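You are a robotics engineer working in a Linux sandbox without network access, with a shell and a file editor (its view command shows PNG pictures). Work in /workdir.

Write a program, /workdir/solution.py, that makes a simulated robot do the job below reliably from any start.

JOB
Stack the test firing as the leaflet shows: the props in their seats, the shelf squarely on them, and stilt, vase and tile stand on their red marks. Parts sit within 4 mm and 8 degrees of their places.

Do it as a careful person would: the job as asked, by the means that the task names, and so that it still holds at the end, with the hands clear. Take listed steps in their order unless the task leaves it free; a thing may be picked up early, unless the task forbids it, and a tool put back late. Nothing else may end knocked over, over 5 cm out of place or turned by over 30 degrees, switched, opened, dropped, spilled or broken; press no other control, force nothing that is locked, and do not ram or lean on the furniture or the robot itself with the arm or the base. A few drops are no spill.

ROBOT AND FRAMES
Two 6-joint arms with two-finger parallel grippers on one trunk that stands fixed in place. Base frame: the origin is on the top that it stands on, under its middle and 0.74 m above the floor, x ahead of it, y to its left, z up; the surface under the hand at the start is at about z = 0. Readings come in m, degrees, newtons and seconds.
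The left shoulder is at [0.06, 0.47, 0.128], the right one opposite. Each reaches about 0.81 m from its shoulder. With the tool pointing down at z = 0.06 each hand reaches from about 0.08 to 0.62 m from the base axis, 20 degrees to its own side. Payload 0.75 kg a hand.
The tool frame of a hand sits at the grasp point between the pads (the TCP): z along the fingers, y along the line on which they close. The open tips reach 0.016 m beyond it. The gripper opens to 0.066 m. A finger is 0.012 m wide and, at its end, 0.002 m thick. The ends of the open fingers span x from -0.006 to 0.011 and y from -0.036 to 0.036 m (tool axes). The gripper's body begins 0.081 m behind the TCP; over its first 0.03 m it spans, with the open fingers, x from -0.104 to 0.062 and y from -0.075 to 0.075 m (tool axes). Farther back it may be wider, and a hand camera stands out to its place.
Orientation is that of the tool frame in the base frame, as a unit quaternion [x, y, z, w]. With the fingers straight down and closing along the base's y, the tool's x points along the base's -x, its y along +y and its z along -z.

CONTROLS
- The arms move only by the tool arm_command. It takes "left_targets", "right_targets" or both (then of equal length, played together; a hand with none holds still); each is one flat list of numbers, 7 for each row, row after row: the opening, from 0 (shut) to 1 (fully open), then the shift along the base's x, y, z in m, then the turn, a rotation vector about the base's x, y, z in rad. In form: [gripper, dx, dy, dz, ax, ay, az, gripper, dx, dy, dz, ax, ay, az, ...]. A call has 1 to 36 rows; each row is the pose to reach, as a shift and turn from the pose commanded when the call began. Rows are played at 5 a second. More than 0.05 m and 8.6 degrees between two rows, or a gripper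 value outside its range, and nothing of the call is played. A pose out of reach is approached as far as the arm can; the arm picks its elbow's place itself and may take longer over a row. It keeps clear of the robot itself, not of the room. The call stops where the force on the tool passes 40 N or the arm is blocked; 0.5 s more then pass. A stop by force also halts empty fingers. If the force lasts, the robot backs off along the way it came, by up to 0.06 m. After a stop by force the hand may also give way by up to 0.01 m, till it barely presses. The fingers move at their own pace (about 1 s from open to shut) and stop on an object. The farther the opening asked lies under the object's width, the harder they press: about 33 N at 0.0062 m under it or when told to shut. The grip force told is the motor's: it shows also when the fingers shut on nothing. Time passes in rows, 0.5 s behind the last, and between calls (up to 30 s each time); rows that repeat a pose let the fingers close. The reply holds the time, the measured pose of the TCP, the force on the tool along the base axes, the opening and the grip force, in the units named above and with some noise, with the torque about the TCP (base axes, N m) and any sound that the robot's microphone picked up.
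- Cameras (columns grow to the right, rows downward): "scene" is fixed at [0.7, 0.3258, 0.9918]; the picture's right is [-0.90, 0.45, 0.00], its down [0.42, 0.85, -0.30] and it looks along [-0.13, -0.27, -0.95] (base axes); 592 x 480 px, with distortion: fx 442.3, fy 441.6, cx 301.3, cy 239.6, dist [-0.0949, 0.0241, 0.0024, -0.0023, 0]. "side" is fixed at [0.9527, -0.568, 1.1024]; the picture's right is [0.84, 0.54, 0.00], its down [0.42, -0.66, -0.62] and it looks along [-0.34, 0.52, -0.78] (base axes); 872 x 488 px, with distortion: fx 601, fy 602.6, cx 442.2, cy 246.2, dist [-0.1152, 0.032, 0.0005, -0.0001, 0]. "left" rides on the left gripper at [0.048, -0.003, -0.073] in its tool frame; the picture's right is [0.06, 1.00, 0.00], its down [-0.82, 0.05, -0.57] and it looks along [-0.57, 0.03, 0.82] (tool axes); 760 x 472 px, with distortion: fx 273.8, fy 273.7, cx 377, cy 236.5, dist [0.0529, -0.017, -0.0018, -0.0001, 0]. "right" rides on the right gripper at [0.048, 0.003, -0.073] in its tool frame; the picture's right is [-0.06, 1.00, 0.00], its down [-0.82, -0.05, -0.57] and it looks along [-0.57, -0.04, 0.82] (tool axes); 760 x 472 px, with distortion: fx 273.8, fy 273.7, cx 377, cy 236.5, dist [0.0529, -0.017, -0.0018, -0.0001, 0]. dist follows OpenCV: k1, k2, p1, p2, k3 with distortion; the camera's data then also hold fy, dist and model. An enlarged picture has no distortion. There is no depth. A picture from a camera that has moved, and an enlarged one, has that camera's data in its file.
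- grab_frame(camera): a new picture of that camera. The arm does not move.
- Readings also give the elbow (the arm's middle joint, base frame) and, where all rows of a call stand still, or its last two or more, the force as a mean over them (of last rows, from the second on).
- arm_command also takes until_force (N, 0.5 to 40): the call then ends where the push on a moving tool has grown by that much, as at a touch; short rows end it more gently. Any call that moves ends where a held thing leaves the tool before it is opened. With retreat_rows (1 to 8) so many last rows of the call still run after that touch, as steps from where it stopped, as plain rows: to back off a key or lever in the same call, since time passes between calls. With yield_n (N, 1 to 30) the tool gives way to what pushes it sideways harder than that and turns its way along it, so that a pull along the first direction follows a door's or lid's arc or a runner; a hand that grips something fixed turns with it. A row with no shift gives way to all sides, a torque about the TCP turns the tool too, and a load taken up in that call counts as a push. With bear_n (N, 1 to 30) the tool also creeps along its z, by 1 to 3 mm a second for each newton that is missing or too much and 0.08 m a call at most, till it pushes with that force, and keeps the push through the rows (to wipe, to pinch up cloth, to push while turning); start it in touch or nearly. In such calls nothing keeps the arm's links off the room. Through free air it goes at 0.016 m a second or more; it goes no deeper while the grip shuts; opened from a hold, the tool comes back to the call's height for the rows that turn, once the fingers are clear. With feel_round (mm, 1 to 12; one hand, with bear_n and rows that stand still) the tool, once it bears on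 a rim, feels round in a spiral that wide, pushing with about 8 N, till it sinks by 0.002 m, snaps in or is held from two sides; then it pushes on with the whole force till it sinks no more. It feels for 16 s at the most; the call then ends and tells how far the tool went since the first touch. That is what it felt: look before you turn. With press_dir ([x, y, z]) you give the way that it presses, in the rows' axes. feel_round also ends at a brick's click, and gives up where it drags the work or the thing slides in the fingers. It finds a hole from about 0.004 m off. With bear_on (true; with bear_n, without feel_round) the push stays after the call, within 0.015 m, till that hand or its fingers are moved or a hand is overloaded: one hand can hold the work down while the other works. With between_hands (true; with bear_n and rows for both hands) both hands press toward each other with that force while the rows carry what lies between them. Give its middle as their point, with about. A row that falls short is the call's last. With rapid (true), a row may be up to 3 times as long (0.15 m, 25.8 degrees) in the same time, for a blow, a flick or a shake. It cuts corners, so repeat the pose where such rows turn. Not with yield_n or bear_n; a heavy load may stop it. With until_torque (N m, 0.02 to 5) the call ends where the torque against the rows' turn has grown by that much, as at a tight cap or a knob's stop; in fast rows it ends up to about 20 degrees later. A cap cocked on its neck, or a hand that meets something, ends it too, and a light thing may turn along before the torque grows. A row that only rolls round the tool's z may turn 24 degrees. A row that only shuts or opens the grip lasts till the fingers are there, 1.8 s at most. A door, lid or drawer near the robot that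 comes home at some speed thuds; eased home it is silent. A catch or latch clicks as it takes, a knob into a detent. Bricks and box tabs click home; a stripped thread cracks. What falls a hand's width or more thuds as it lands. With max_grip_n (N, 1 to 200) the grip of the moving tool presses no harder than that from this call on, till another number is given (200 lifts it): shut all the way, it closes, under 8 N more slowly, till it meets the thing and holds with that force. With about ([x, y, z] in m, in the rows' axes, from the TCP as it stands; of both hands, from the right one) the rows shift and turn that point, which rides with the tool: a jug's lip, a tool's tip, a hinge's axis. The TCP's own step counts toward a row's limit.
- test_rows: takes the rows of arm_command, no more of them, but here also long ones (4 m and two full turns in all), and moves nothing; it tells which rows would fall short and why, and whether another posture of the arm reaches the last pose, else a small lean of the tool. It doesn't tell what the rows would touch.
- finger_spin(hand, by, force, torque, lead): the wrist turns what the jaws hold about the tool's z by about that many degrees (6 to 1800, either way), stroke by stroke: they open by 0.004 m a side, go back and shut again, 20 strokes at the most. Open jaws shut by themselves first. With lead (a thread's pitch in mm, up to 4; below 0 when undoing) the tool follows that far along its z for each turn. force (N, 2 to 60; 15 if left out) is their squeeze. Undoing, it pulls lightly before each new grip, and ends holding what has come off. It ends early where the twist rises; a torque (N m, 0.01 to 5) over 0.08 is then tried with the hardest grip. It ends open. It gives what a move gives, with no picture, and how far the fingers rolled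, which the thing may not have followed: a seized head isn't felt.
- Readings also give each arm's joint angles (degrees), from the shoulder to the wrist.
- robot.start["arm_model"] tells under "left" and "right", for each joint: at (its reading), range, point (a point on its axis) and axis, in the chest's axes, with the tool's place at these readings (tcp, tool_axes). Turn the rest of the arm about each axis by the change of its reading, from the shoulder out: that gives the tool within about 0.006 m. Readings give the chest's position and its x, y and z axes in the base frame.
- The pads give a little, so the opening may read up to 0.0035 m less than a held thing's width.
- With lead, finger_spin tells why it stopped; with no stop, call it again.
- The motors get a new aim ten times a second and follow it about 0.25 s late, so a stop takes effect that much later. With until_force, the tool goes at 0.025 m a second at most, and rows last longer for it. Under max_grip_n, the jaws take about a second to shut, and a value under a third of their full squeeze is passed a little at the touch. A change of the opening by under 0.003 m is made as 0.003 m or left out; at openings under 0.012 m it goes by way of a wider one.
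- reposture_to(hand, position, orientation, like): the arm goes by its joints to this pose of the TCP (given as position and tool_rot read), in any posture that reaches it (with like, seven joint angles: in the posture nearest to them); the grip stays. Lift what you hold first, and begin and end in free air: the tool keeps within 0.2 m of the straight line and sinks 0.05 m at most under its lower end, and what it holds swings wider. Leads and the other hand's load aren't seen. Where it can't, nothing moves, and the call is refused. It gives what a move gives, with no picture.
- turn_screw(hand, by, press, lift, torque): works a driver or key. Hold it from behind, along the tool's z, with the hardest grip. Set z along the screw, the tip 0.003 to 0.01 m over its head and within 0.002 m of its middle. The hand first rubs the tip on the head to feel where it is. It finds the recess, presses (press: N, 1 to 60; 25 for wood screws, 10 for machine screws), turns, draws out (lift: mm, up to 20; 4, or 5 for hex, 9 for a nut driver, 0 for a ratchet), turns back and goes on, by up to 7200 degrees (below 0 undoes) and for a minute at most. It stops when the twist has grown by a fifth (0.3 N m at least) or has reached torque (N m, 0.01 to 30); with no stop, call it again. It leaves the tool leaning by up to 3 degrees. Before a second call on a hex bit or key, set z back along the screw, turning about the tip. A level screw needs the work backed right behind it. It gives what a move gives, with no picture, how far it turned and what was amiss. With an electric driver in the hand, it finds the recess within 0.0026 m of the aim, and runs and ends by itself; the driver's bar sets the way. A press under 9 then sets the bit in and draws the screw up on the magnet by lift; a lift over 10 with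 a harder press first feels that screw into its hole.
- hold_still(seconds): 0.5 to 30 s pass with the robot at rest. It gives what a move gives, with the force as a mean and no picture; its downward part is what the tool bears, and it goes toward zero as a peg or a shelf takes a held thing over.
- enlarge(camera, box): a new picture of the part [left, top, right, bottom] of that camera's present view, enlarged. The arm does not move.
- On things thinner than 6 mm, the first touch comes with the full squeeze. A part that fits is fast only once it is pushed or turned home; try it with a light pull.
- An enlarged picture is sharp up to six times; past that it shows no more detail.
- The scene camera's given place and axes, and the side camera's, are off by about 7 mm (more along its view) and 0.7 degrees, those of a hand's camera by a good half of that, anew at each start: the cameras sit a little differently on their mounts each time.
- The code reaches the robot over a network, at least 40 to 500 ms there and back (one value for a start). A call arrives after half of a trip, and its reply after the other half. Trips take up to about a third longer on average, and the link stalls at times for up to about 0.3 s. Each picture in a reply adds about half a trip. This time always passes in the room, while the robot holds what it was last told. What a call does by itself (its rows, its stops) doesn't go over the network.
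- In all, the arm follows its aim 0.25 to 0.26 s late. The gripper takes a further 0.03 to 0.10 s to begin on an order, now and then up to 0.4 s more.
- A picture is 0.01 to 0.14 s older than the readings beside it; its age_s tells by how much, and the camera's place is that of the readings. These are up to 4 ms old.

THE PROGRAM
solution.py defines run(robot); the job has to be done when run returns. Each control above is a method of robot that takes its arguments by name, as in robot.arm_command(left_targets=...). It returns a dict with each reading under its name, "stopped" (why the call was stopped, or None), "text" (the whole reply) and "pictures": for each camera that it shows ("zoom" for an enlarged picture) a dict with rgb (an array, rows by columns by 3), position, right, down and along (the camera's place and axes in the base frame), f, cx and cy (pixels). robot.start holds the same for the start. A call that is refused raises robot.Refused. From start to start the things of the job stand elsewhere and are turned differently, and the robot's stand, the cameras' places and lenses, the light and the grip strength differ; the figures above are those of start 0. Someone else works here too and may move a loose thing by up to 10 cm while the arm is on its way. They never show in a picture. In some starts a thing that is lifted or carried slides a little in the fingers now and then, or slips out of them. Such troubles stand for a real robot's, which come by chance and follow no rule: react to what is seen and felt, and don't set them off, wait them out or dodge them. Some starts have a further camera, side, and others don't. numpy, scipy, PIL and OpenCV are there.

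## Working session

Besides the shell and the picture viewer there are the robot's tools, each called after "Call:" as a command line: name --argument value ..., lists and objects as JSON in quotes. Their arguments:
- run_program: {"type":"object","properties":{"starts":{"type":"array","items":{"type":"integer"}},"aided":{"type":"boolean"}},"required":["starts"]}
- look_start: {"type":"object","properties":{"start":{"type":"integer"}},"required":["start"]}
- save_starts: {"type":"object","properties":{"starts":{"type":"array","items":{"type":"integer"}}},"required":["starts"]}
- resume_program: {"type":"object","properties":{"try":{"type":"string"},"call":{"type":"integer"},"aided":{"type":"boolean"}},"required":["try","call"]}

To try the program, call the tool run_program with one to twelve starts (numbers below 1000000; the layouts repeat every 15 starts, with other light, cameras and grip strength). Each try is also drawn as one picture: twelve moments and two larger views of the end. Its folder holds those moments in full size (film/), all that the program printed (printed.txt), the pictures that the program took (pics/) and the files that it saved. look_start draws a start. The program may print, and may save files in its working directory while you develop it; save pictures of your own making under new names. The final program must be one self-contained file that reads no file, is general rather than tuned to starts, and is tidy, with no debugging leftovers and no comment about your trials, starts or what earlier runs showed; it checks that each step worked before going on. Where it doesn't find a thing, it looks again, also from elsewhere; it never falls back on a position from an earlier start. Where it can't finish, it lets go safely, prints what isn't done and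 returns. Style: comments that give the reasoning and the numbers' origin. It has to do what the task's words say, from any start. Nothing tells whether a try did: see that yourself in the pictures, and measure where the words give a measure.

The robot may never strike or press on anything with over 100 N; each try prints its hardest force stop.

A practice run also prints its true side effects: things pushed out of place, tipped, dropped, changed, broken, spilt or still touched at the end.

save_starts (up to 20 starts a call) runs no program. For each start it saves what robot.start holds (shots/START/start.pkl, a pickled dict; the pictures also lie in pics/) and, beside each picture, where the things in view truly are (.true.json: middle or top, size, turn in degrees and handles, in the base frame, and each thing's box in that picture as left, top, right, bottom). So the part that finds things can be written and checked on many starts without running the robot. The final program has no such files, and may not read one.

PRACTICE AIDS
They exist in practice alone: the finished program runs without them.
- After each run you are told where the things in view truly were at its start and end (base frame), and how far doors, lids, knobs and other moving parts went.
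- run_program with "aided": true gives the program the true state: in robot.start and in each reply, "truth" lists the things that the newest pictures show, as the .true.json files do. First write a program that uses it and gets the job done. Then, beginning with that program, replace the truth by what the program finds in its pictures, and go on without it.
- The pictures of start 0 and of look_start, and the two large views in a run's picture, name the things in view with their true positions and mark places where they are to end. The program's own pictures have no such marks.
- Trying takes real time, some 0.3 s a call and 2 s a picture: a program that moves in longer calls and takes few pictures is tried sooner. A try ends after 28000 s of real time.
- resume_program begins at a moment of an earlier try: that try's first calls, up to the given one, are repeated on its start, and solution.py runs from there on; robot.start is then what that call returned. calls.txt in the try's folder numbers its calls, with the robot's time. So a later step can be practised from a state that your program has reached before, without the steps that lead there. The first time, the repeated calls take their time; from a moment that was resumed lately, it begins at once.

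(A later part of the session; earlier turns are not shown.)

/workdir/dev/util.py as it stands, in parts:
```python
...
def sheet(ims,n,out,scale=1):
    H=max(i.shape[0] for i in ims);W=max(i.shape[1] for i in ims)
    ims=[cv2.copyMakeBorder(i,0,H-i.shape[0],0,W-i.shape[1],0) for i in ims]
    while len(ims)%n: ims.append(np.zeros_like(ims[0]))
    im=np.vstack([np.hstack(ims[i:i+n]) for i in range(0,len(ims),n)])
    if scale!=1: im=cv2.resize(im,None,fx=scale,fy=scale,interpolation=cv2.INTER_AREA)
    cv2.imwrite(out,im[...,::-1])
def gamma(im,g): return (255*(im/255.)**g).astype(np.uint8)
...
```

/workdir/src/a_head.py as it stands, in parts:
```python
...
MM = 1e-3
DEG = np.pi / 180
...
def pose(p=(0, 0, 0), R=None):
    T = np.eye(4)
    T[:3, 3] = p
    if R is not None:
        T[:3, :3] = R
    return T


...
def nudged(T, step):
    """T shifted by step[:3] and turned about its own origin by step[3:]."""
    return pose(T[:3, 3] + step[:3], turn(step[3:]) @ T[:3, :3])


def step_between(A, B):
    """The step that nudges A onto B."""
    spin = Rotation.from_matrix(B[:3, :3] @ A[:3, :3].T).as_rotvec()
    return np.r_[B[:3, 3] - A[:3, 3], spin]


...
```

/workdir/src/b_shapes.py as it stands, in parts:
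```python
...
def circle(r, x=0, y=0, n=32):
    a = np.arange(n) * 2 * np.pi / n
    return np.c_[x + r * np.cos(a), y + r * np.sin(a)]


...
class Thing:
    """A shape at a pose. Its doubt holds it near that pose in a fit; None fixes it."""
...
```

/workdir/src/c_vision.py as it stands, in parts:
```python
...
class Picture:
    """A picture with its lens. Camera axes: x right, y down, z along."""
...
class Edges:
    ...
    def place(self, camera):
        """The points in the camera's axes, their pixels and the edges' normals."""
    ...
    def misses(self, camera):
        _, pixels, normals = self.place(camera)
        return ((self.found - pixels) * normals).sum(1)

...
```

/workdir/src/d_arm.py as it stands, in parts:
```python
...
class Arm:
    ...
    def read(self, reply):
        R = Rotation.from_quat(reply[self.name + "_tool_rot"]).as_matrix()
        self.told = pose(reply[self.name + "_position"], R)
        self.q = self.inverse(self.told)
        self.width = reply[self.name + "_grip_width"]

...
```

```bash
cd /workdir; cat dev/util.py dev/vis.py dev/base.py dev/e6.py dev/calibf.py dev/t5.py dev/t6.py; ls runs; ls runs/012*
```

```text
import cv2, numpy as np, pickle
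def sheet(ims,n,out,scale=1):
    H=max(i.shape[0] for i in ims);W=max(i.shape[1] for i in ims)
    ims=[cv2.copyMakeBorder(i,0,H-i.shape[0],0,W-i.shape[1],0) for i in ims]
    while len(ims)%n: ims.append(np.zeros_like(ims[0]))
    im=np.vstack([np.hstack(ims[i:i+n]) for i in range(0,len(ims),n)])
    if scale!=1: im=cv2.resize(im,None,fx=scale,fy=scale,interpolation=cv2.INTER_AREA)
    cv2.imwrite(out,im[...,::-1])
def gamma(im,g): return (255*(im/255.)**g).astype(np.uint8)
def plot(series,W=800,H=260,title='',ylim=None,pts=False):
    im=np.full((H,W,3),255,np.uint8); cols=[(200,0,0),(0,0,220),(0,150,0),(200,120,0),(150,0,150),(0,150,150),(0,0,0)]
    X=np.concatenate([np.ravel(s[0]) for s in series]);Y=np.concatenate([np.ravel(s[1]) for s in series])
    x0,x1=X.min(),X.max(); y0,y1=ylim or (Y.min(),Y.max())
    f=lambda x,y:np.c_[45+(np.array(x)-x0)/(x1-x0+1e-12)*(W-55),H-20-(np.array(y)-y0)/(y1-y0+1e-12)*(H-40)].round().astype(np.int32)
    for y in np.linspace(y0,y1,5):
        a=f([x0,x1],[y,y]); cv2.line(im,tuple(a[0]),tuple(a[1]),(220,220,220)); cv2.putText(im,f'{y:.3g}',(0,a[0,1]),0,0.4,(0,0,0))
    for x in np.linspace(x0,x1,6):
        a=f([x],[y0]); cv2.putText(im,f'{x:.3g}',(a[0,0]-15,H-4),0,0.4,(0,0,0))
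    for k,(x,y) in enumerate(series):
        P=f(x,y)
        if not pts: cv2.polylines(im,[P],False,cols[k%7],1,cv2.LINE_AA)
        for p in P: cv2.circle(im,tuple(p),2 if pts else 1,cols[k%7],-1)
    cv2.putText(im,title,(60,14),0,0.5,(0,0,0)); return im
import sys,pickle,time,json
from util import *
for f in ('a_head','b_shapes','c_vision'): exec(open(f'/workdir/dev/src_old/{f}.py').read())
np.set_printoptions(precision=2,suppress=True,linewidth=170)
def world(S,dy=0):
    P=dict(table=(.455,.09,.012),board=(.455,.09,.012),slab=(.435,.09,.012),shelf=(.4,.325,.042),prop1=(.54,-.205,.012),prop2=(.528,-.143,.012),prop3=(.54,-.081,.012),stilt=(.54,.25,.012),bowl=(.54,.345,.012),vase=(.385,-.2,.012),stand=(.457,-.11,.012),blue=(.37,-.06,.017),green=(.37,-.12,.017),rack=(.37,-.09,.012))
    return [Thing(n,S[n.rstrip('123')],pose(np.add(p,(0,dy,0)))) for n,p in P.items()]
def overlay(view,camera,scale=1,found=True):
    im=cv2.resize(view.picture.rgb,None,fx=scale,fy=scale,interpolation=cv2.INTER_CUBIC)
    _,px,n=view.place(camera); m=view.misses(camera) if hasattr(view,'found') else np.zeros(len(px))
    w=getattr(view,'weight',np.ones(len(px)))
    for p,mm,ww,nn in zip(px,m,w,n):
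        c=(0,255,0) if abs(mm)<1.3 and ww>0.1 else ((255,0,0) if ww>0.1 else (0,120,255))
        q=((p+0.5)*scale-0.5)
        cv2.circle(im,tuple((q*16).astype(int)),14,c,-1,cv2.LINE_AA,4)
    return im
def tool_of(r,h): return pose(r[h+'_position'],Rotation.from_quat(r[h+'_tool_rot']).as_matrix())
def fingers(S,T,w): return [Thing('finger%d'%s,S['finger%d'%s],T@pose((0,s*w/2,0))) for s in (-1,1)]
def swing(picture,camera,shift,roll):
    return camera@pose(R=turn([shift[1]/picture.f[1],-shift[0]/picture.f[0],0])@rot_z(-roll)) 
import numpy as np, cv2, pickle, time
from scipy.spatial.transform import Rotation as Rot
np.set_printoptions(precision=4,suppress=True,linewidth=160)
DOWN=np.diag([-1.,1,-1])
def ori(az=0,tilt=0,flip=False):
    R=Rot.from_euler('z',az,degrees=True).as_matrix()@Rot.from_euler('y',-tilt,degrees=True).as_matrix()@DOWN
    return R@np.diag([-1.,-1,1]) if flip else R
def proj(p, X):
    X=np.atleast_2d(X)-p['position']
    x=X@p['right']/(X@p['along']); y=X@p['down']/(X@p['along'])
    r2=x*x+y*y; k=p.get('dist',np.zeros(5)); s=1+k[0]*r2+k[1]*r2*r2
    return np.c_[x*s*p['f']+p['cx'], y*s*p['f']+p['cy']]
class B:
    def __init__(s,robot):
        s.robot=robot; s.r=robot.start; s.g={'left':1,'right':1}; s.log=[]
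    def pose(s,h):
        return np.array(s.r[h+'_position']),Rot.from_quat(s.r[h+'_tool_rot']).as_matrix()
    def rel(s,h,dp,dr=(0,0,0),g=None,step=0.03,astep=7,hold=0,n=None,**kw):
        dp=np.array(dp,float);dr=np.array(dr,float)
        if g is not None: s.g[h]=g
        if n is None: n=max(1,int(np.ceil(max(np.linalg.norm(dp)/step,np.degrees(np.linalg.norm(dr))/astep))))
        rows=[[s.g[h],*(dp*i/n),*(dr*i/n)] for i in range(1,n+1)]
        rows+=[rows[-1]]*hold
        s.r=s.robot.arm_command(**{h+'_targets':[float(v) for r in rows for v in r]},**kw)
        if s.r['stopped']: print('STOP',s.r['stopped'])
        return s.r
    def go(s,h,p,R,it=1,**kw):
        for i in range(it):
            p0,R0=s.pose(h)
            s.rel(h,np.array(p)-p0,Rot.from_matrix(R@R0.T).as_rotvec(),**kw)
        p0,R0=s.pose(h)
        print(h,'to',np.array(p),'err mm',(p0-p)*1e3,'deg',np.degrees(Rot.from_matrix(R0@R.T).as_rotvec()),s.r[h+'_joint angles'],s.r[h+'_wrist_force'])
    def keep(s,name,pic):
        s.log.append(dict(name=name,pic=pic,r={k:v for k,v in s.r.items() if k!='pictures'}))
    def shot(s,cam,name):
        r=s.robot.grab_frame(camera=cam); s.keep(name,r['pictures'][cam]); return r['pictures'][cam]
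    def zoom(s,cam,X,half,name):
        p=s.robot.start['pictures'][cam]
        u,v=proj(p,X)[0]; H,W=p['rgb'].shape[:2]
        s.box(cam,[max(0,int(u-half)),max(0,int(v-half)),min(W,int(u+half)),min(H,int(v+half))],name)
    def box(s,cam,box,name):
        r=s.robot.enlarge(camera=cam,box=box); s.keep(name,r['pictures']['zoom'])
    def save(s):
        pickle.dump(s.log,open('log.pkl','wb'))
SIDE={'left':-1,'right':1}
L1=np.hypot(0.3,0.06);BEND=np.arctan2(0.06,0.3);L2=0.3;L3=0.1998
def shoulder(h): return np.array([0.06,-0.47*SIDE[h],0.128])
def rz(a): return Rot.from_rotvec([0,0,a]).as_matrix()
def ry(a): return Rot.from_rotvec([0,a,0]).as_matrix()
def fk(h,q):
    s=SIDE[h]; A=rz(s*q[0]); F=A@ry(q[1]+q[2])
    w=shoulder(h)+A@ry(q[1]+BEND)[:,2]*L1+F[:,2]*L2
    R=F@rz(s*q[3])@ry(q[4])@rz(s*q[5])
    return w+R[:,2]*L3,R
def ik(h,p,R):
    s=SIDE[h]; w=p-R[:,2]*L3-shoulder(h); d=np.linalg.norm(w)
    az=np.arctan2(w[1],w[0]); el=np.arctan2(np.hypot(w[0],w[1]),w[2])
    a=np.arccos(np.clip((L1**2+d*d-L2**2)/(2*L1*d),-1,1)); c=np.arccos(np.clip((d*d-L1**2-L2**2)/(2*L1*L2),-1,1))
    q1=el-a-BEND; q2=c+BEND
    M=(rz(az)@ry(q1+q2)).T@R
    return np.array([s*az,q1,q2,s*np.arctan2(M[1,2],M[0,2]),np.arccos(M[2,2]),s*np.arctan2(M[2,1],-M[2,0])])
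def jgo(b,h,p,R,g=None,roll=None):
    """line in position, joint-wise in orientation"""
    p=np.array(p,float); p0,R0=b.pose(h); q0=ik(h,p0,R0); q1=ik(h,p,R)
    d=np.linalg.norm(p-R[:,2]*L3-shoulder(h))
    if g is not None: b.g[h]=g
    n=int(max(2,np.linalg.norm(p-p0)/0.03,np.degrees(np.abs(q1-q0).sum())/7))+1
    for a in range(0,n,34):
        rows=[]
        pa=p0+(p-p0)*a/n; Ra=fk(h,q0+(q1-q0)*a/n)[1]
        for i in range(a+1,min(n,a+34)+1):
            Ri=fk(h,q0+(q1-q0)*i/n)[1]
            rows.append([b.g[h],*(p0+(p-p0)*i/n-pa),*Rot.from_matrix(Ri@Ra.T).as_rotvec()])
        rows+=[rows[-1]]*2
        b.r=b.robot.arm_command(**{h+'_targets':[float(v) for r in rows for v in r]})
        if b.r['stopped']: print('STOP',b.r['stopped'])
    print(h,p,'reach',round(d,3),'err',((b.pose(h)[0]-p)*1e3).round(1),b.r[h+'_joint angles'])
import pickle
def run(robot):
    rng=np.random.default_rng(1); LOG=[]
    arms={n:Arm(robot,n) for n in('left','right')}
    def jmove(a,T,tag):
        q1=a.inverse(T); q0=a.q; d=step_between(a.told,T)
        n=int(np.ceil(1.6*max(norm(d[:3])/0.03,np.abs(q1-q0).sum()/(8*DEG))))+2
        go(a,[q0+(q1-q0)*f for f in eased(n)],tag)
    def go(a,path,tag):
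        g=a.give.copy(); q0=a.q.copy(); R=[]
        f=robot.arm_command
        a.follow(path); r=a.last
        LOG.append(dict(h=a.name,tag=tag,q0=q0,path=np.array(path),give=g,q=a.q.copy(),jr=np.delete(r[a.name+'_joint angles'],2)*DEG,sag=a.sag(path[-1]),err=step_between(a.forward(path[-1]),a.told)))
    rd=Arm.read
    def read(s,r): s.last=r; rd(s,r)
    Arm.read=read
    for n,a in arms.items():
        jmove(a,pose((0.33,-a.side*0.55,0.24),hand_axes(0,0)),'park'); a.settle_aim()
    for n,a in arms.items():
        s=-a.side
        for P,az,t in (((0.5,0.28,0.17),-20,0),((0.42,0.16,0.17),0,0),((0.45,0.02,0.2),-55,35),((0.42,0.02,0.19),-90,60),((0.37,0.2,0.17),-90,20),((0.5,0.2,0.16),-120,30),((0.40,0.12,0.18),0,30)):
            T=pose((P[0],s*P[1],P[2]),hand_axes(s*az*DEG,t*DEG))
            if norm(a.to_wrist(T))>0.59: print('far',P,norm(a.to_wrist(T)))
            jmove(a,T,'big')
            for k in range(12):
                amp=(8,2,1)[k%3]*MM
                T2=nudged(T,np.r_[rng.normal(0,amp/2,3),rng.normal(0,0.4*DEG,3)]) if k%3==0 else nudged(a.told,np.r_[rng.normal(0,amp/2,3),rng.normal(0,0.2*DEG,3)])
                q1=a.inverse(T2); q0=a.q
                go(a,[q0+(q1-q0)*f for f in eased(3)],'s%d'%(k%3))
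        jmove(a,pose((0.33,-a.side*0.55,0.24),hand_axes(0,0)),'park')
    pickle.dump(LOG,open('log.pkl','wb'))
    for tag in('big','s0','s1','s2'):
        e=np.array([l['err'] for l in LOG if l['tag']==tag]); print(tag,(np.sqrt((e**2).mean(0))/doubt(1,1,1,1)).round(2))
    for a in arms.values(): print((a.give.T/DEG).round(2))
exec(open('vis.py').read())
F=dict(ax=6.5,bx=-4.5,t=2,ax2=14,bx2=-12,in2=1.5,t2=9,z=16,i=0)
Z2=-12
def mk(F):
    S={}
    for sgn in (-1,1):
        rings=[]
        for ax,bx,i,t,z in ((F['ax2'],F['bx2'],F['in2'],F['t2'],Z2),(F['ax'],F['bx'],F['i'],F['t'],F['z'])):
            o=np.array([(ax,i),(ax,i+t),(bx,i+t),(bx,i)])*(1,sgn)
            rings.append((o[::sgn],z))
        S[sgn]=Shape().loft(rings,['black','black']).done()
    return S
back=Thing('back',Shape().block(oblong(900,900),300,310,'table','table').done(),pose())
V=[]
for st in (0,1,2,3,5,8,9,10,11,12,13,14):
    L={e['name']:e for e in pickle.load(open(f'../runs/011_start{st}/log.pkl','rb'))}
    for h in ('left','right'):
        pics=[Picture(L[f'{h}_{g}_z']['pic']) for g in (1,0.5,0.1)]
        T=tool_of(L[f'{h}_1']['r'],h); M=inv(T)@Picture(L[f'{h}_1']['pic']).told
        if st!=10:
            for p in pics: p.rgb=None
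        V.append(dict(key=(st,h),pics=pics,M0=M,M=M.copy(),w=[L[f'{h}_{g}']['r'][h+'_grip_width'] for g in (1,0.5,0.1)]))
def fing(S,w): return [Thing('f',S[s],pose((0,s*w/2,0))) for s in (-1,1)]
cd=np.r_[[4*MM]*3,[0.4*DEG]*3]
S=mk(F)
for v in V:
    f=fing(S,v['w'][0]); v['M']=fit(v['pics'][:1],v['M'],cd,[back]+f,{t:None for t in f},(50,40,30,20,12,8,5,5))
keys=[k for k in F if k not in('z',)]
def lines_of(sh): return sh.points[sh.edges]
for it,reach in enumerate((12,12,8,8,5,4,3,3,3,3,3,3)):
    S=mk(F); L0={n:lines_of(s) for n,s in S.items()}
    dS=[{n:(lines_of(s)-L0[n])/0.01 for n,s in mk({**F,k:F[k]+0.01}).items()} for k in keys]
    n=len(keys); N=n+6*len(V); H=np.zeros((N,N)); g=np.zeros(N); H[:n,:n]=np.eye(n)/3**2; rms=[]
    for a,v in enumerate(V):
        sl=np.r_[np.arange(n),n+6*a+np.arange(6)]; cam=v['M']; v['views']=[]
        d=step_between(v['M0'],cam); H[sl[n:],sl[n:]]+=cd**-2; g[sl[n:]]-=d*cd**-2
        for pic,w_ in zip(v['pics'],v['w']):
            f=fing(S,w_); view=Edges(pic,cam,[back]+f,f,8); view._keep(view.local[:,2]>(Z2+1)*MM); view.search(cam,reach); v['views'].append(view)
            points,pixels,normals=view.place(cam); miss=view.misses(cam)
            w=view.weight/(1+(miss/(0.35*reach))**2)**2/1.5**2
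            pull=np.c_[normals,-(normals*points[:,:2]).sum(1)/points[:,2]]; pull=(pull*pic.f[0]/points[:,2:])@cam[:3,:3].T
            wd=apply(cam,points); J=np.zeros((len(miss),n+6)); J[:,n:]=-np.c_[pull,np.cross(wd-cam[:3,3],pull)]
            for k,s in ((1,-1),(2,1)):
                m=view.owner==k; e=view.source[m,0].astype(int); ff=view.source[m,1:]
                for j in range(n):
                    dd=dS[j][s]; J[m,j]=((dd[e,0]*(1-ff)+dd[e,1]*ff)*pull[m]).sum(1)
            H[np.ix_(sl,sl)]+=J.T@(J*w[:,None]); g[sl]+=J.T@(miss*w); rms.append(np.median(np.abs(miss)))
    st=np.linalg.solve(H,g); sg=np.sqrt(np.diag(np.linalg.inv(H)))
    for k,s in zip(keys,st): F[k]=float(F[k]+s)
    for a,v in enumerate(V): v['M']=nudged(v['M'],st[n+6*a:n+6*a+6])
    print(it,np.mean(rms),np.max(rms),np.abs(st[:n]).max(),flush=True)
print(', '.join(f'{k}={F[k]:.2f}({s:.2f})' for k,s in zip(keys,sg)))
d=np.array([step_between(v['M0'],v['M']) for v in V])/np.r_[[MM]*3,[DEG]*3]
print(d); print(d.mean(0),d.std(0), sg[n:n+6]/np.r_[[MM]*3,[DEG]*3])
print([ (v['key'],v['M0'][:3,3]/MM) for v in V[:6]])
v=[v for v in V if v['key']==(10,'left')][0]
sheet([overlay(w,v['M']) for w in v['views']],2,'../v/a.png')
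pickle.dump({v['key']:v['M'] for v in V},open('mounts.pkl','wb'))
# bulge from hand-picked pixels of start 10, left
L={e['name']:e for e in pickle.load(open(f'../runs/011_start10/log.pkl','rb'))}; P=Picture(L['left_1']['pic'])
def tri(obs):
    A=np.zeros((3,3));b=np.zeros(3)
    for (u,vv),s,w in obs:
        r=v['M'][:3,:3]@P.rays(np.array([[u,vv]],float))[0]; r/=norm(r); o=v['M'][:3,3]-(0,s*w/2,0); r=r*(1,s,1); o=o*(1,s,1)
        Q=np.eye(3)-np.outer(r,r); A+=Q; b+=Q@o
    return np.linalg.solve(A,b)/MM
print('notch',tri([((137,220),-1,.066),((250,226),-1,.033),((340,230),-1,.006),((645,244),1,.066),((535,240),1,.033),((452,236),1,.006)]))
print('bulge top inner',tri([((62,205),-1,.066),((210,214),-1,.033),((324,220),-1,.006),((722,238),1,.066),((590,231),1,.033),((482,227),1,.006)]))
print('bulge end inner',tri([((151,346),-1,.033),((296,350),-1,.006),((652,363),1,.033),((517,357),1,.006)]))
print('bulge end outer',tri([((90,346),-1,.006),((706,364),1,.006)]))
print('bulge top outer',tri([((45,198),-1,.033),((170,204),-1,.006),((725,229),1,.033),((615,225),1,.006)]))
print('bulge side outer',tri([((81,305),-1,.006),((718,322),1,.006)]))
print('bulge side inner',tri([((145,310),-1,.033),((662,325),1,.033),((521,320),1,.006)]))
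print('hole low',tri([((250,449),-1,.033),((326,448),-1,.006),((600,457),1,.066),((512,453),1,.033),((439,450),1,.006)]))
exec(open('vis.py').read())
cams=pickle.load(open('cams.pkl','rb'))
ims=[]
def show(st,n,lines,z=True):
    L={e['name']:e for e in pickle.load(open(f'../runs/010_start{st}/log.pkl','rb'))}
    P=Picture(L[n+('_z' if z else '')]['pic']); im=gamma(P.rgb,0.8).copy(); c=inv(cams[st,n])
    for l in lines:
        px=P.pixels(apply(c,np.array(l)*MM)); cv2.polylines(im,[(px*16).astype(np.int32)],False,(0,255,255),1,cv2.LINE_AA,4)
    ims.append(im)
sp=[[(540+16*np.cos(a),250+16*np.sin(a),21.3),(540+16*np.cos(a),250+16*np.sin(a),26)] for a in np.radians([60,180,300])]
def box(x,y,hx,hy,z0,z1):
    o=oblong(hx,hy,x,y); o=np.r_[o,o[:1]]
    return [at_height(o,z0),at_height(o,z1)]+[[(*p,z0),(*p,z1)] for p in o[:4]]
b=box(400,325+68,50,7,12,42)+box(400,325-68,50,7,12,42)
show(6,'left_stilt',sp); show(4,'left_stilt',sp); show(6,'left_shelfside',b); show(6,'left_bowlside',b,False); show(6,'right_tiles',box(370,-90,12.7,50,12,26)); show(4,'right_stand',box(370,-90,12.7,50,12,26),False)
sheet(ims,2,'../v/a.png')
from util import *
exec(open('../src/a_head.py').read()); exec(open('../src/d_arm.py').read())
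np.set_printoptions(precision=2,suppress=True,linewidth=170)
class R: start=pickle.load(open('../shots/3/start.pkl','rb'))
arms={n:Arm(R,n) for n in('left','right')}
ims=[]
for st in (3,7):
  LOG=pickle.load(open(f'../runs/012_start{st}/log.pkl','rb'))
  print('jr-q',np.std([l['jr']-l['q'] for l in LOG],0)/DEG,np.mean([l['jr']-l['q'] for l in LOG],0)/DEG)
  for h in arms:
    L=[l for l in LOG if l['h']==h][1:]; a=arms[h]; rows=[]
    for l in L:
        lead=np.zeros(6); last=l['q0']
        for q in l['path']: lead,last=np.clip(lead+(q-last)/(0.05*DEG),-1,1),q
        cmd=q-l['sag']-l['give'][:,0]+lead*l['give'][:,1]
        T,pl,ax=a.frames(q); W=np.array([pl[2],pl[3],apply(T,HAND_WEIGHT_AT),apply(T,[0,0,-0.2])+T[:3,0]*0.1]); lev=(np.cross(W-pl[:,None],-UP)*ax[:,None]).sum(2)
        rows.append((lead,(l['jr']-cmd)/DEG,(q-l['q0'])/DEG,lev,(l['jr']-q)/DEG))
    lead,y,dq,lev,err=map(np.array,zip(*rows))
    res=np.zeros_like(y)
    for j in range(6):
        m=np.abs(lead[:,j])>0.9
        A=np.c_[-lead[:,j],np.clip(dq[:,j],-1,1),lev[:,j,{0:[],1:[0,1,2],2:[1,2],3:[2],4:[2],5:[2]}[j]],np.ones(len(y))]
        c=np.linalg.lstsq(A[m],y[m,j],rcond=None)[0]; res[:,j]=(y[:,j]-A@c)*m
        print(st,h,j,c,'res',res[m,j].std().round(3),'err',err[m,j].std().round(3),'still',(err[~m,j]).std().round(3),(~m).sum())
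    print(np.corrcoef(res.T)[np.triu_indices(6,1)], 'lag1',[np.corrcoef(res[1:,j],res[:-1,j])[0,1].round(2) for j in range(6)])
    if h=='left':
        for j in (0,1,2,4): m=np.abs(dq[:,j])<1.5; ims.append(plot([(dq[m,j],dq[m,j]+err[m,j]),([-1.5,1.5],[-1.5,1.5])],W=400,H=350,pts=True,title=f'{st} joint {j}'))
sheet(ims,4,'../v/a.png')
002_start1
003_start7
004_start7
005_start7
006_start7
007_start3
007_start7
008_start3
008_start7
009_start7
010_start4
010_start6
010_start7
011_start0
011_start1
011_start10
011_start11
011_start12
011_start13
011_start14
011_start2
011_start3
011_start5
011_start8
011_start9
012_start3
012_start7
runs/012_start3:
calls.txt
film
film.png
log.pkl
pics
printed.txt
solution.py

runs/012_start7:
calls.txt
film
film.png
log.pkl
pics
printed.txt
solution.py
```

View /workdir/start0/pics/000_scene.png

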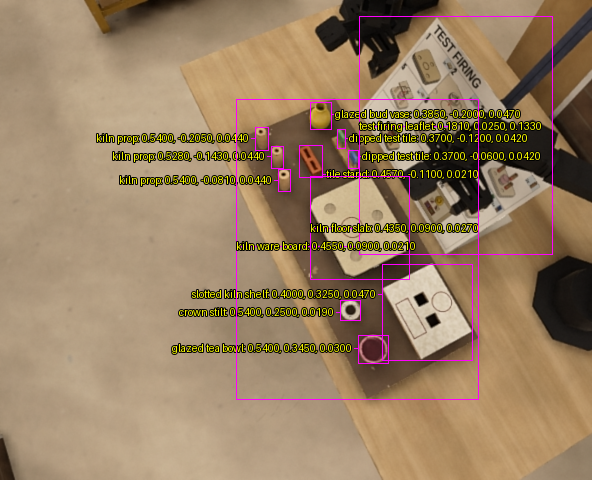

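View /workdir/start0/pics/000_side.png

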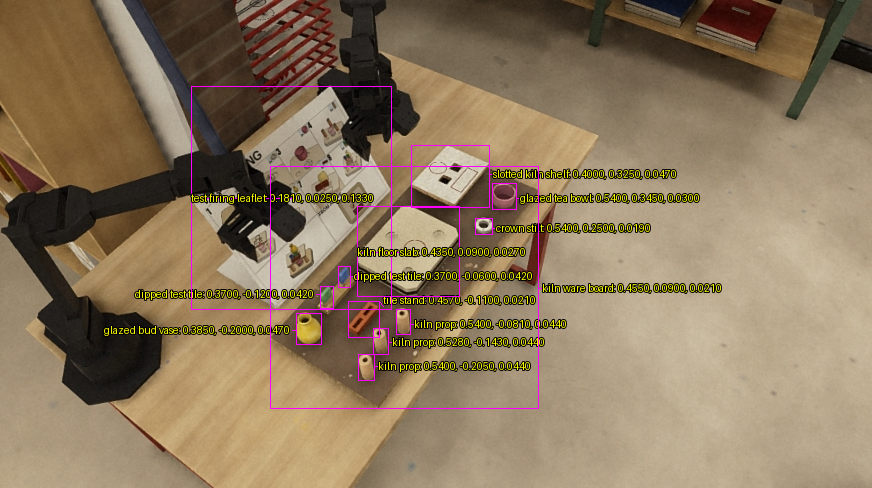

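```bash
cd /workdir/dev; cat > ld.py <<'E'
import sys,pickle,time,json,glob,os
sys.path.insert(0,'/workdir/dev')
from util import *
for f in sorted(glob.glob('/workdir/src/*.py')): exec(compile(open(f).read(),f,'exec'))
np.set_printoptions(precision=2,suppress=True,linewidth=170)
U=np.r_[[MM]*3,[DEG]*3]
def true_world(dy=0):
    P=[('table',(.455,.09,0)),('board',(.455,.09,0)),('slab',(.435,.09,.012)),('shelf',(.4,.325,.042)),('prop',(.54,-.205,.012)),('prop',(.528,-.143,.012)),('prop',(.54,-.081,.012)),('stilt',(.54,.25,.012)),('bowl',(.54,.345,.012)),('vase',(.385,-.2,.012)),('stand',(.457,-.11,.012)),('blue tile',(.37,-.06,.017)),('green tile',(.37,-.12,.017))]
    return [Thing(n,pose(np.add(p,(0,dy,0))) if n!='table' else pose()) for n,p in P]
def overlay(view,camera,scale=1):
    im=cv2.resize(view.picture.rgb,None,fx=scale,fy=scale,interpolation=cv2.INTER_CUBIC)
    _,px,n=view.place(camera); m=view.misses(camera) if hasattr(view,'found') else np.zeros(len(px))
    w=getattr(view,'weight',np.ones(len(px)))
    for p,mm,ww,nn in zip(px,m,w,n):
        c=(0,255,0) if abs(mm)<1.3 and ww>0.1 else ((255,0,0) if ww>0.1 else (0,120,255))
        q=((p+0.5)*scale-0.5)
        cv2.circle(im,tuple((q*16).astype(int)),14,c,-1,cv2.LINE_AA,4)
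    return im
def tool_of(r,h): return pose(r[h+'_position'],Rotation.from_quat(r[h+'_tool_rot']).as_matrix())
def log(run): return {e['name']:e for e in pickle.load(open(f'/workdir/runs/{run}/log.pkl','rb'))}
E
cat > t8.py <<'E'
exec(open('ld.py').read())
cams=pickle.load(open('cams.pkl','rb'))
print(list(cams)[:30])
ims=[]
rng=np.random.default_rng(0)
for st in (6,):
    L=log(f'010_start{st}')
    for (s,n),c in cams.items():
        if s!=st: continue
        P=Picture(L[n]['pic']); W=true_world()
        t=time.process_time()
        sd=np.r_[[3*MM]*3,[1*DEG]*3]
        c0=nudged(c,rng.normal(size=6)*sd)
        f=Fit(P,c0,np.diag((3*sd)**2),W,W[1:],(14,10,7,4,3,2))
        print(n,step_between(c,f.camera)/U,round(f.share,2),len(f.edges.owner),round(time.process_time()-t,2))
        ims.append(overlay(f.edges,f.camera))
sheet(ims[:6],2,'../v/a.png')
E
python t8.py
```

```text
[(7, 'scene_props'), (7, 'scene_stilt'), (7, 'scene_shelf'), (7, 'scene_vase'), (7, 'scene_slab'), (7, 'side_props'), (7, 'side_stilt'), (7, 'side_shelf'), (7, 'side_vase'), (7, 'side_slab'), (7, 'left_bowlside'), (7, 'left_shelfside'), (7, 'left_bowl'), (7, 'left_stilt'), (7, 'left_shelf'), (7, 'left_slab'), (7, 'left_slab2'), (7, 'left_slabf'), (7, 'left_slabf2'), (7, 'right_vaseside'), (7, 'right_propside'), (7, 'right_props'), (7, 'right_vase'), (7, 'right_tiles'), (7, 'right_stand'), (7, 'right_slab'), (7, 'right_slabf'), (7, 'right_standf'), (4, 'scene_props'), (4, 'scene_stilt')]
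scene_props [ 5.02  1.33  2.77  0.01 -0.56  0.34] 0.18 621 0.14
scene_stilt [ 7.11  4.58 14.86 -1.37 -0.41  0.6 ] 0.07 773 0.2
scene_shelf [ 1.41  0.28  1.52 -0.19  0.06 -0.1 ] 0.44 1009 0.26
scene_vase [ 2.07  6.24  1.82  1.8  -0.07  1.62] 0.04 793 0.16
scene_slab [15.77  5.46 14.92 -0.18  0.49  2.22] 0.08 1044 0.47
side_props [ 0.95 -3.62  3.8   0.34  0.35 -0.15] 0.28 845 0.2
side_stilt [ 2.53 -9.34 20.14  0.71 -0.92  0.94] 0.09 1147 0.4
side_shelf [ 11.67 -24.59 -12.05   1.43   1.26   1.98] 0.17 885 0.23
side_vase [ 5.2  -6.45 -2.56 -0.6   0.27  0.16] 0.09 1032 0.2
side_slab [-12.18   3.73  -4.93   1.32  -2.09   0.11] 0.1 1478 0.6
left_bowlside [-1.36 -6.95  4.59  0.21  0.81  0.22] 0.2 762 0.43
left_shelfside [  4.14   5.59 -11.68  -4.73   0.22  -0.33] 0.39 621 0.22
left_bowl [-1.16  1.43  4.65 -1.47  0.14  1.05] 0.31 534 0.13
left_stilt [ 0.63  0.2   0.01 -0.15  0.04 -0.  ] 0.74 634 0.13
left_shelf [-0.2  -0.36  0.12  0.11 -0.13  0.09] 0.76 978 0.23
left_slab [ 0.57 -0.    0.21 -0.13  0.11  0.03] 0.7 801 0.39
left_slab2 [-0.5  -0.1  -0.3  -0.1  -0.23  0.06] 0.76 573 0.31
left_slabf [-0.87  0.   -0.08 -0.01 -0.23  0.01] 0.6 767 0.24
left_slabf2 [-0.65  0.09 -0.4   0.02 -0.16  0.  ] 0.82 790 0.2
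right_vaseside [-0.26  0.32 -0.71  0.21 -0.01 -0.02] 0.64 616 0.26
right_propside [-6.36  6.55 -3.56 -0.34 -1.52 -2.  ] 0.35 695 0.3
right_props [-0.13  0.24  0.19 -0.04 -0.06 -0.02] 0.75 814 0.22
right_vase [-0.36  0.08 -0.42  0.03 -0.11 -0.02] 0.6 1200 0.5
right_tiles [-0.59  0.02 -0.32  0.05 -0.25 -0.01] 0.68 1228 0.56
right_stand [-0.13 -0.25  0.04  0.15 -0.05  0.01] 0.88 995 0.47
right_slab [ 0.36 -0.34 -0.36  0.23 -0.05  0.17] 0.67 734 0.41
right_slabf [-1.45  0.11  0.11 -0.02 -0.46 -0.04] 0.77 719 0.23
right_standf [-0.66 -0.23  0.19  0.02 -0.21 -0.09] 0.76 919 0.17
```

```bash
cd /workdir/dev; cat > t9.py <<'E'
exec(open('ld.py').read())
s=pickle.load(open('../shots/3/start.pkl','rb'))
print(s.keys())
print(json.load(open(glob.glob('../shots/3/pics/*scene*.true.json')[0]))[:3] if isinstance(json.load(open(glob.glob('../shots/3/pics/*scene*.true.json')[0])),list) else json.load(open(glob.glob('../shots/3/pics/*scene*.true.json')[0])))
for k,v in SHAPES.items(): print(k,len(v.faces),len(v.skin) if k not in('table','board') else '')
print(len(FINGERS[1].skin))
L=log('010_start6')
ims=[L[n]['pic']['rgb'] for n in ('right_stand_z','right_standf_z','right_tiles_z','right_slab_z') if n in L]
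print(list(L))
sheet([gamma(i,0.8) for i in ims],2,'../v/a.png')
E
python t9.py
```

```text
dict_keys(['stopped', 'text', 'time', 'left_position', 'left_tool_rot', 'left_wrist_force', 'left_moment', 'left_grip_width', 'left_grasp_force', 'left_joint angles', 'left_elbow', 'right_position', 'right_tool_rot', 'right_wrist_force', 'right_moment', 'right_grip_width', 'right_grasp_force', 'right_joint angles', 'right_elbow', 'chest position', 'chest axes', 'pictures', 'arm_model'])
{'time_s': 0.0, 'things': [{'name': 'kiln prop', 'centre': [0.54, -0.205, 0.044], 'size': [0.026, 0.024, 0.064], 'yaw': 90.0, 'tilt': 0, 'foot_top_z': [0.012, 0.076], 'box': [252, 144, 264, 164]}, {'name': 'kiln prop', 'centre': [0.528, -0.143, 0.044], 'size': [0.026, 0.024, 0.064], 'yaw': 90.0, 'tilt': 0, 'foot_top_z': [0.012, 0.076], 'box': [268, 162, 279, 181]}, {'name': 'kiln prop', 'centre': [0.54, -0.081, 0.044], 'size': [0.026, 0.024, 0.064], 'yaw': 90.0, 'tilt': 0, 'foot_top_z': [0.012, 0.076], 'box': [277, 183, 287, 202]}, {'name': 'crown stilt', 'centre': [0.54, 0.25, 0.019], 'size': [0.043, 0.041, 0.014], 'yaw': 90.0, 'tilt': 0, 'foot_top_z': [0.012, 0.026], 'box': [344, 298, 362, 317]}, {'name': 'glazed tea bowl', 'centre': [0.54, 0.345, 0.03], 'size': [0.057, 0.054, 0.036], 'yaw': 90.0, 'tilt': 0, 'foot_top_z': [0.012, 0.048], 'box': [363, 329, 390, 355]}, {'name': 'slotted kiln shelf', 'centre': [0.4, 0.325, 0.047], 'size': [0.164, 0.124, 0.01], 'yaw': 90.0, 'tilt': 0, 'foot_top_z': [0.042, 0.052], 'box': [380, 260, 464, 348]}, {'name': 'glazed bud vase', 'centre': [0.385, -0.2, 0.047], 'size': [0.052, 0.049, 0.07], 'yaw': 90.0, 'tilt': 0, 'foot_top_z': [0.012, 0.082], 'box': [300, 117, 320, 142]}, {'name': 'tile stand', 'centre': [0.457, -0.11, 0.021], 'size': [0.074, 0.026, 0.018],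 'yaw': 90.0, 'tilt': 0, 'foot_top_z': [0.012, 0.03], 'box': [292, 157, 316, 187]}, {'name': 'dipped test tile', 'centre': [0.37, -0.06, 0.042], 'size': [0.026, 0.007, 0.05], 'yaw': 90.0, 'tilt': 0, 'foot_top_z': [0.017, 0.067], 'box': [339, 159, 349, 176]}, {'name': 'dipped test tile', 'centre': [0.37, -0.12, 0.042], 'size': [0.026, 0.007, 0.05], 'yaw': 90.0, 'tilt': 0, 'foot_top_z': [0.017, 0.067], 'box': [327, 141, 335, 157]}, {'name': 'test firing leaflet', 'centre': [0.167, 0.009, 0.133], 'size': [0.42, 0.193, 0.265], 'yaw': 89.0, 'tilt': 0, 'foot_top_z': [0.0, 0.265], 'box': [346, 25, 534, 241]}, {'name': 'kiln floor slab', 'centre': [0.435, 0.09, 0.027], 'size': [0.2, 0.16, 0.03], 'yaw': 90.0, 'tilt': 0, 'foot_top_z': [0.012, 0.042], 'box': [308, 183, 401, 278]}, {'name': 'kiln ware board', 'centre': [0.455, 0.09, 0.021], 'size': [0.68, 0.28, 0.042], 'yaw': 90.0, 'tilt': 0, 'foot_top_z': [0.0, 0.042], 'box': [234, 112, 468, 387]}]}
table 12 
board 48 
slab 150 1626
shelf 24 950
stilt 388 68
stand 16 190
blue tile 20 48
green tile 20 48
prop 270 170
bowl 508 266
vase 462 298
leaflet 12 2928
242
['scene', 'scene_props', 'scene_stilt', 'scene_shelf', 'scene_vase', 'scene_slab', 'side', 'side_props', 'side_stilt', 'side_shelf', 'side_vase', 'side_slab', 'left_bowlside', 'left_bowlside_z', 'left_shelfside', 'left_shelfside_z', 'left_bowl', 'left_bowl_z', 'left_stilt', 'left_stilt_z', 'left_shelf', 'left_shelf_z', 'left_slab', 'left_slab_z', 'left_slab2', 'left_slab2_z', 'left_slabf', 'left_slabf_z', 'left_slabf2', 'left_slabf2_z', 'right_vaseside', 'right_vaseside_z', 'right_propside', 'right_propside_z', 'right_props', 'right_props_z', 'right_vase', 'right_vase_z', 'right_tiles', 'right_tiles_z', 'right_stand', 'right_stand_z', 'right_slab', 'right_slab_z', 'right_slabf',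 'right_slabf_z', 'right_standf', 'right_standf_z']
```

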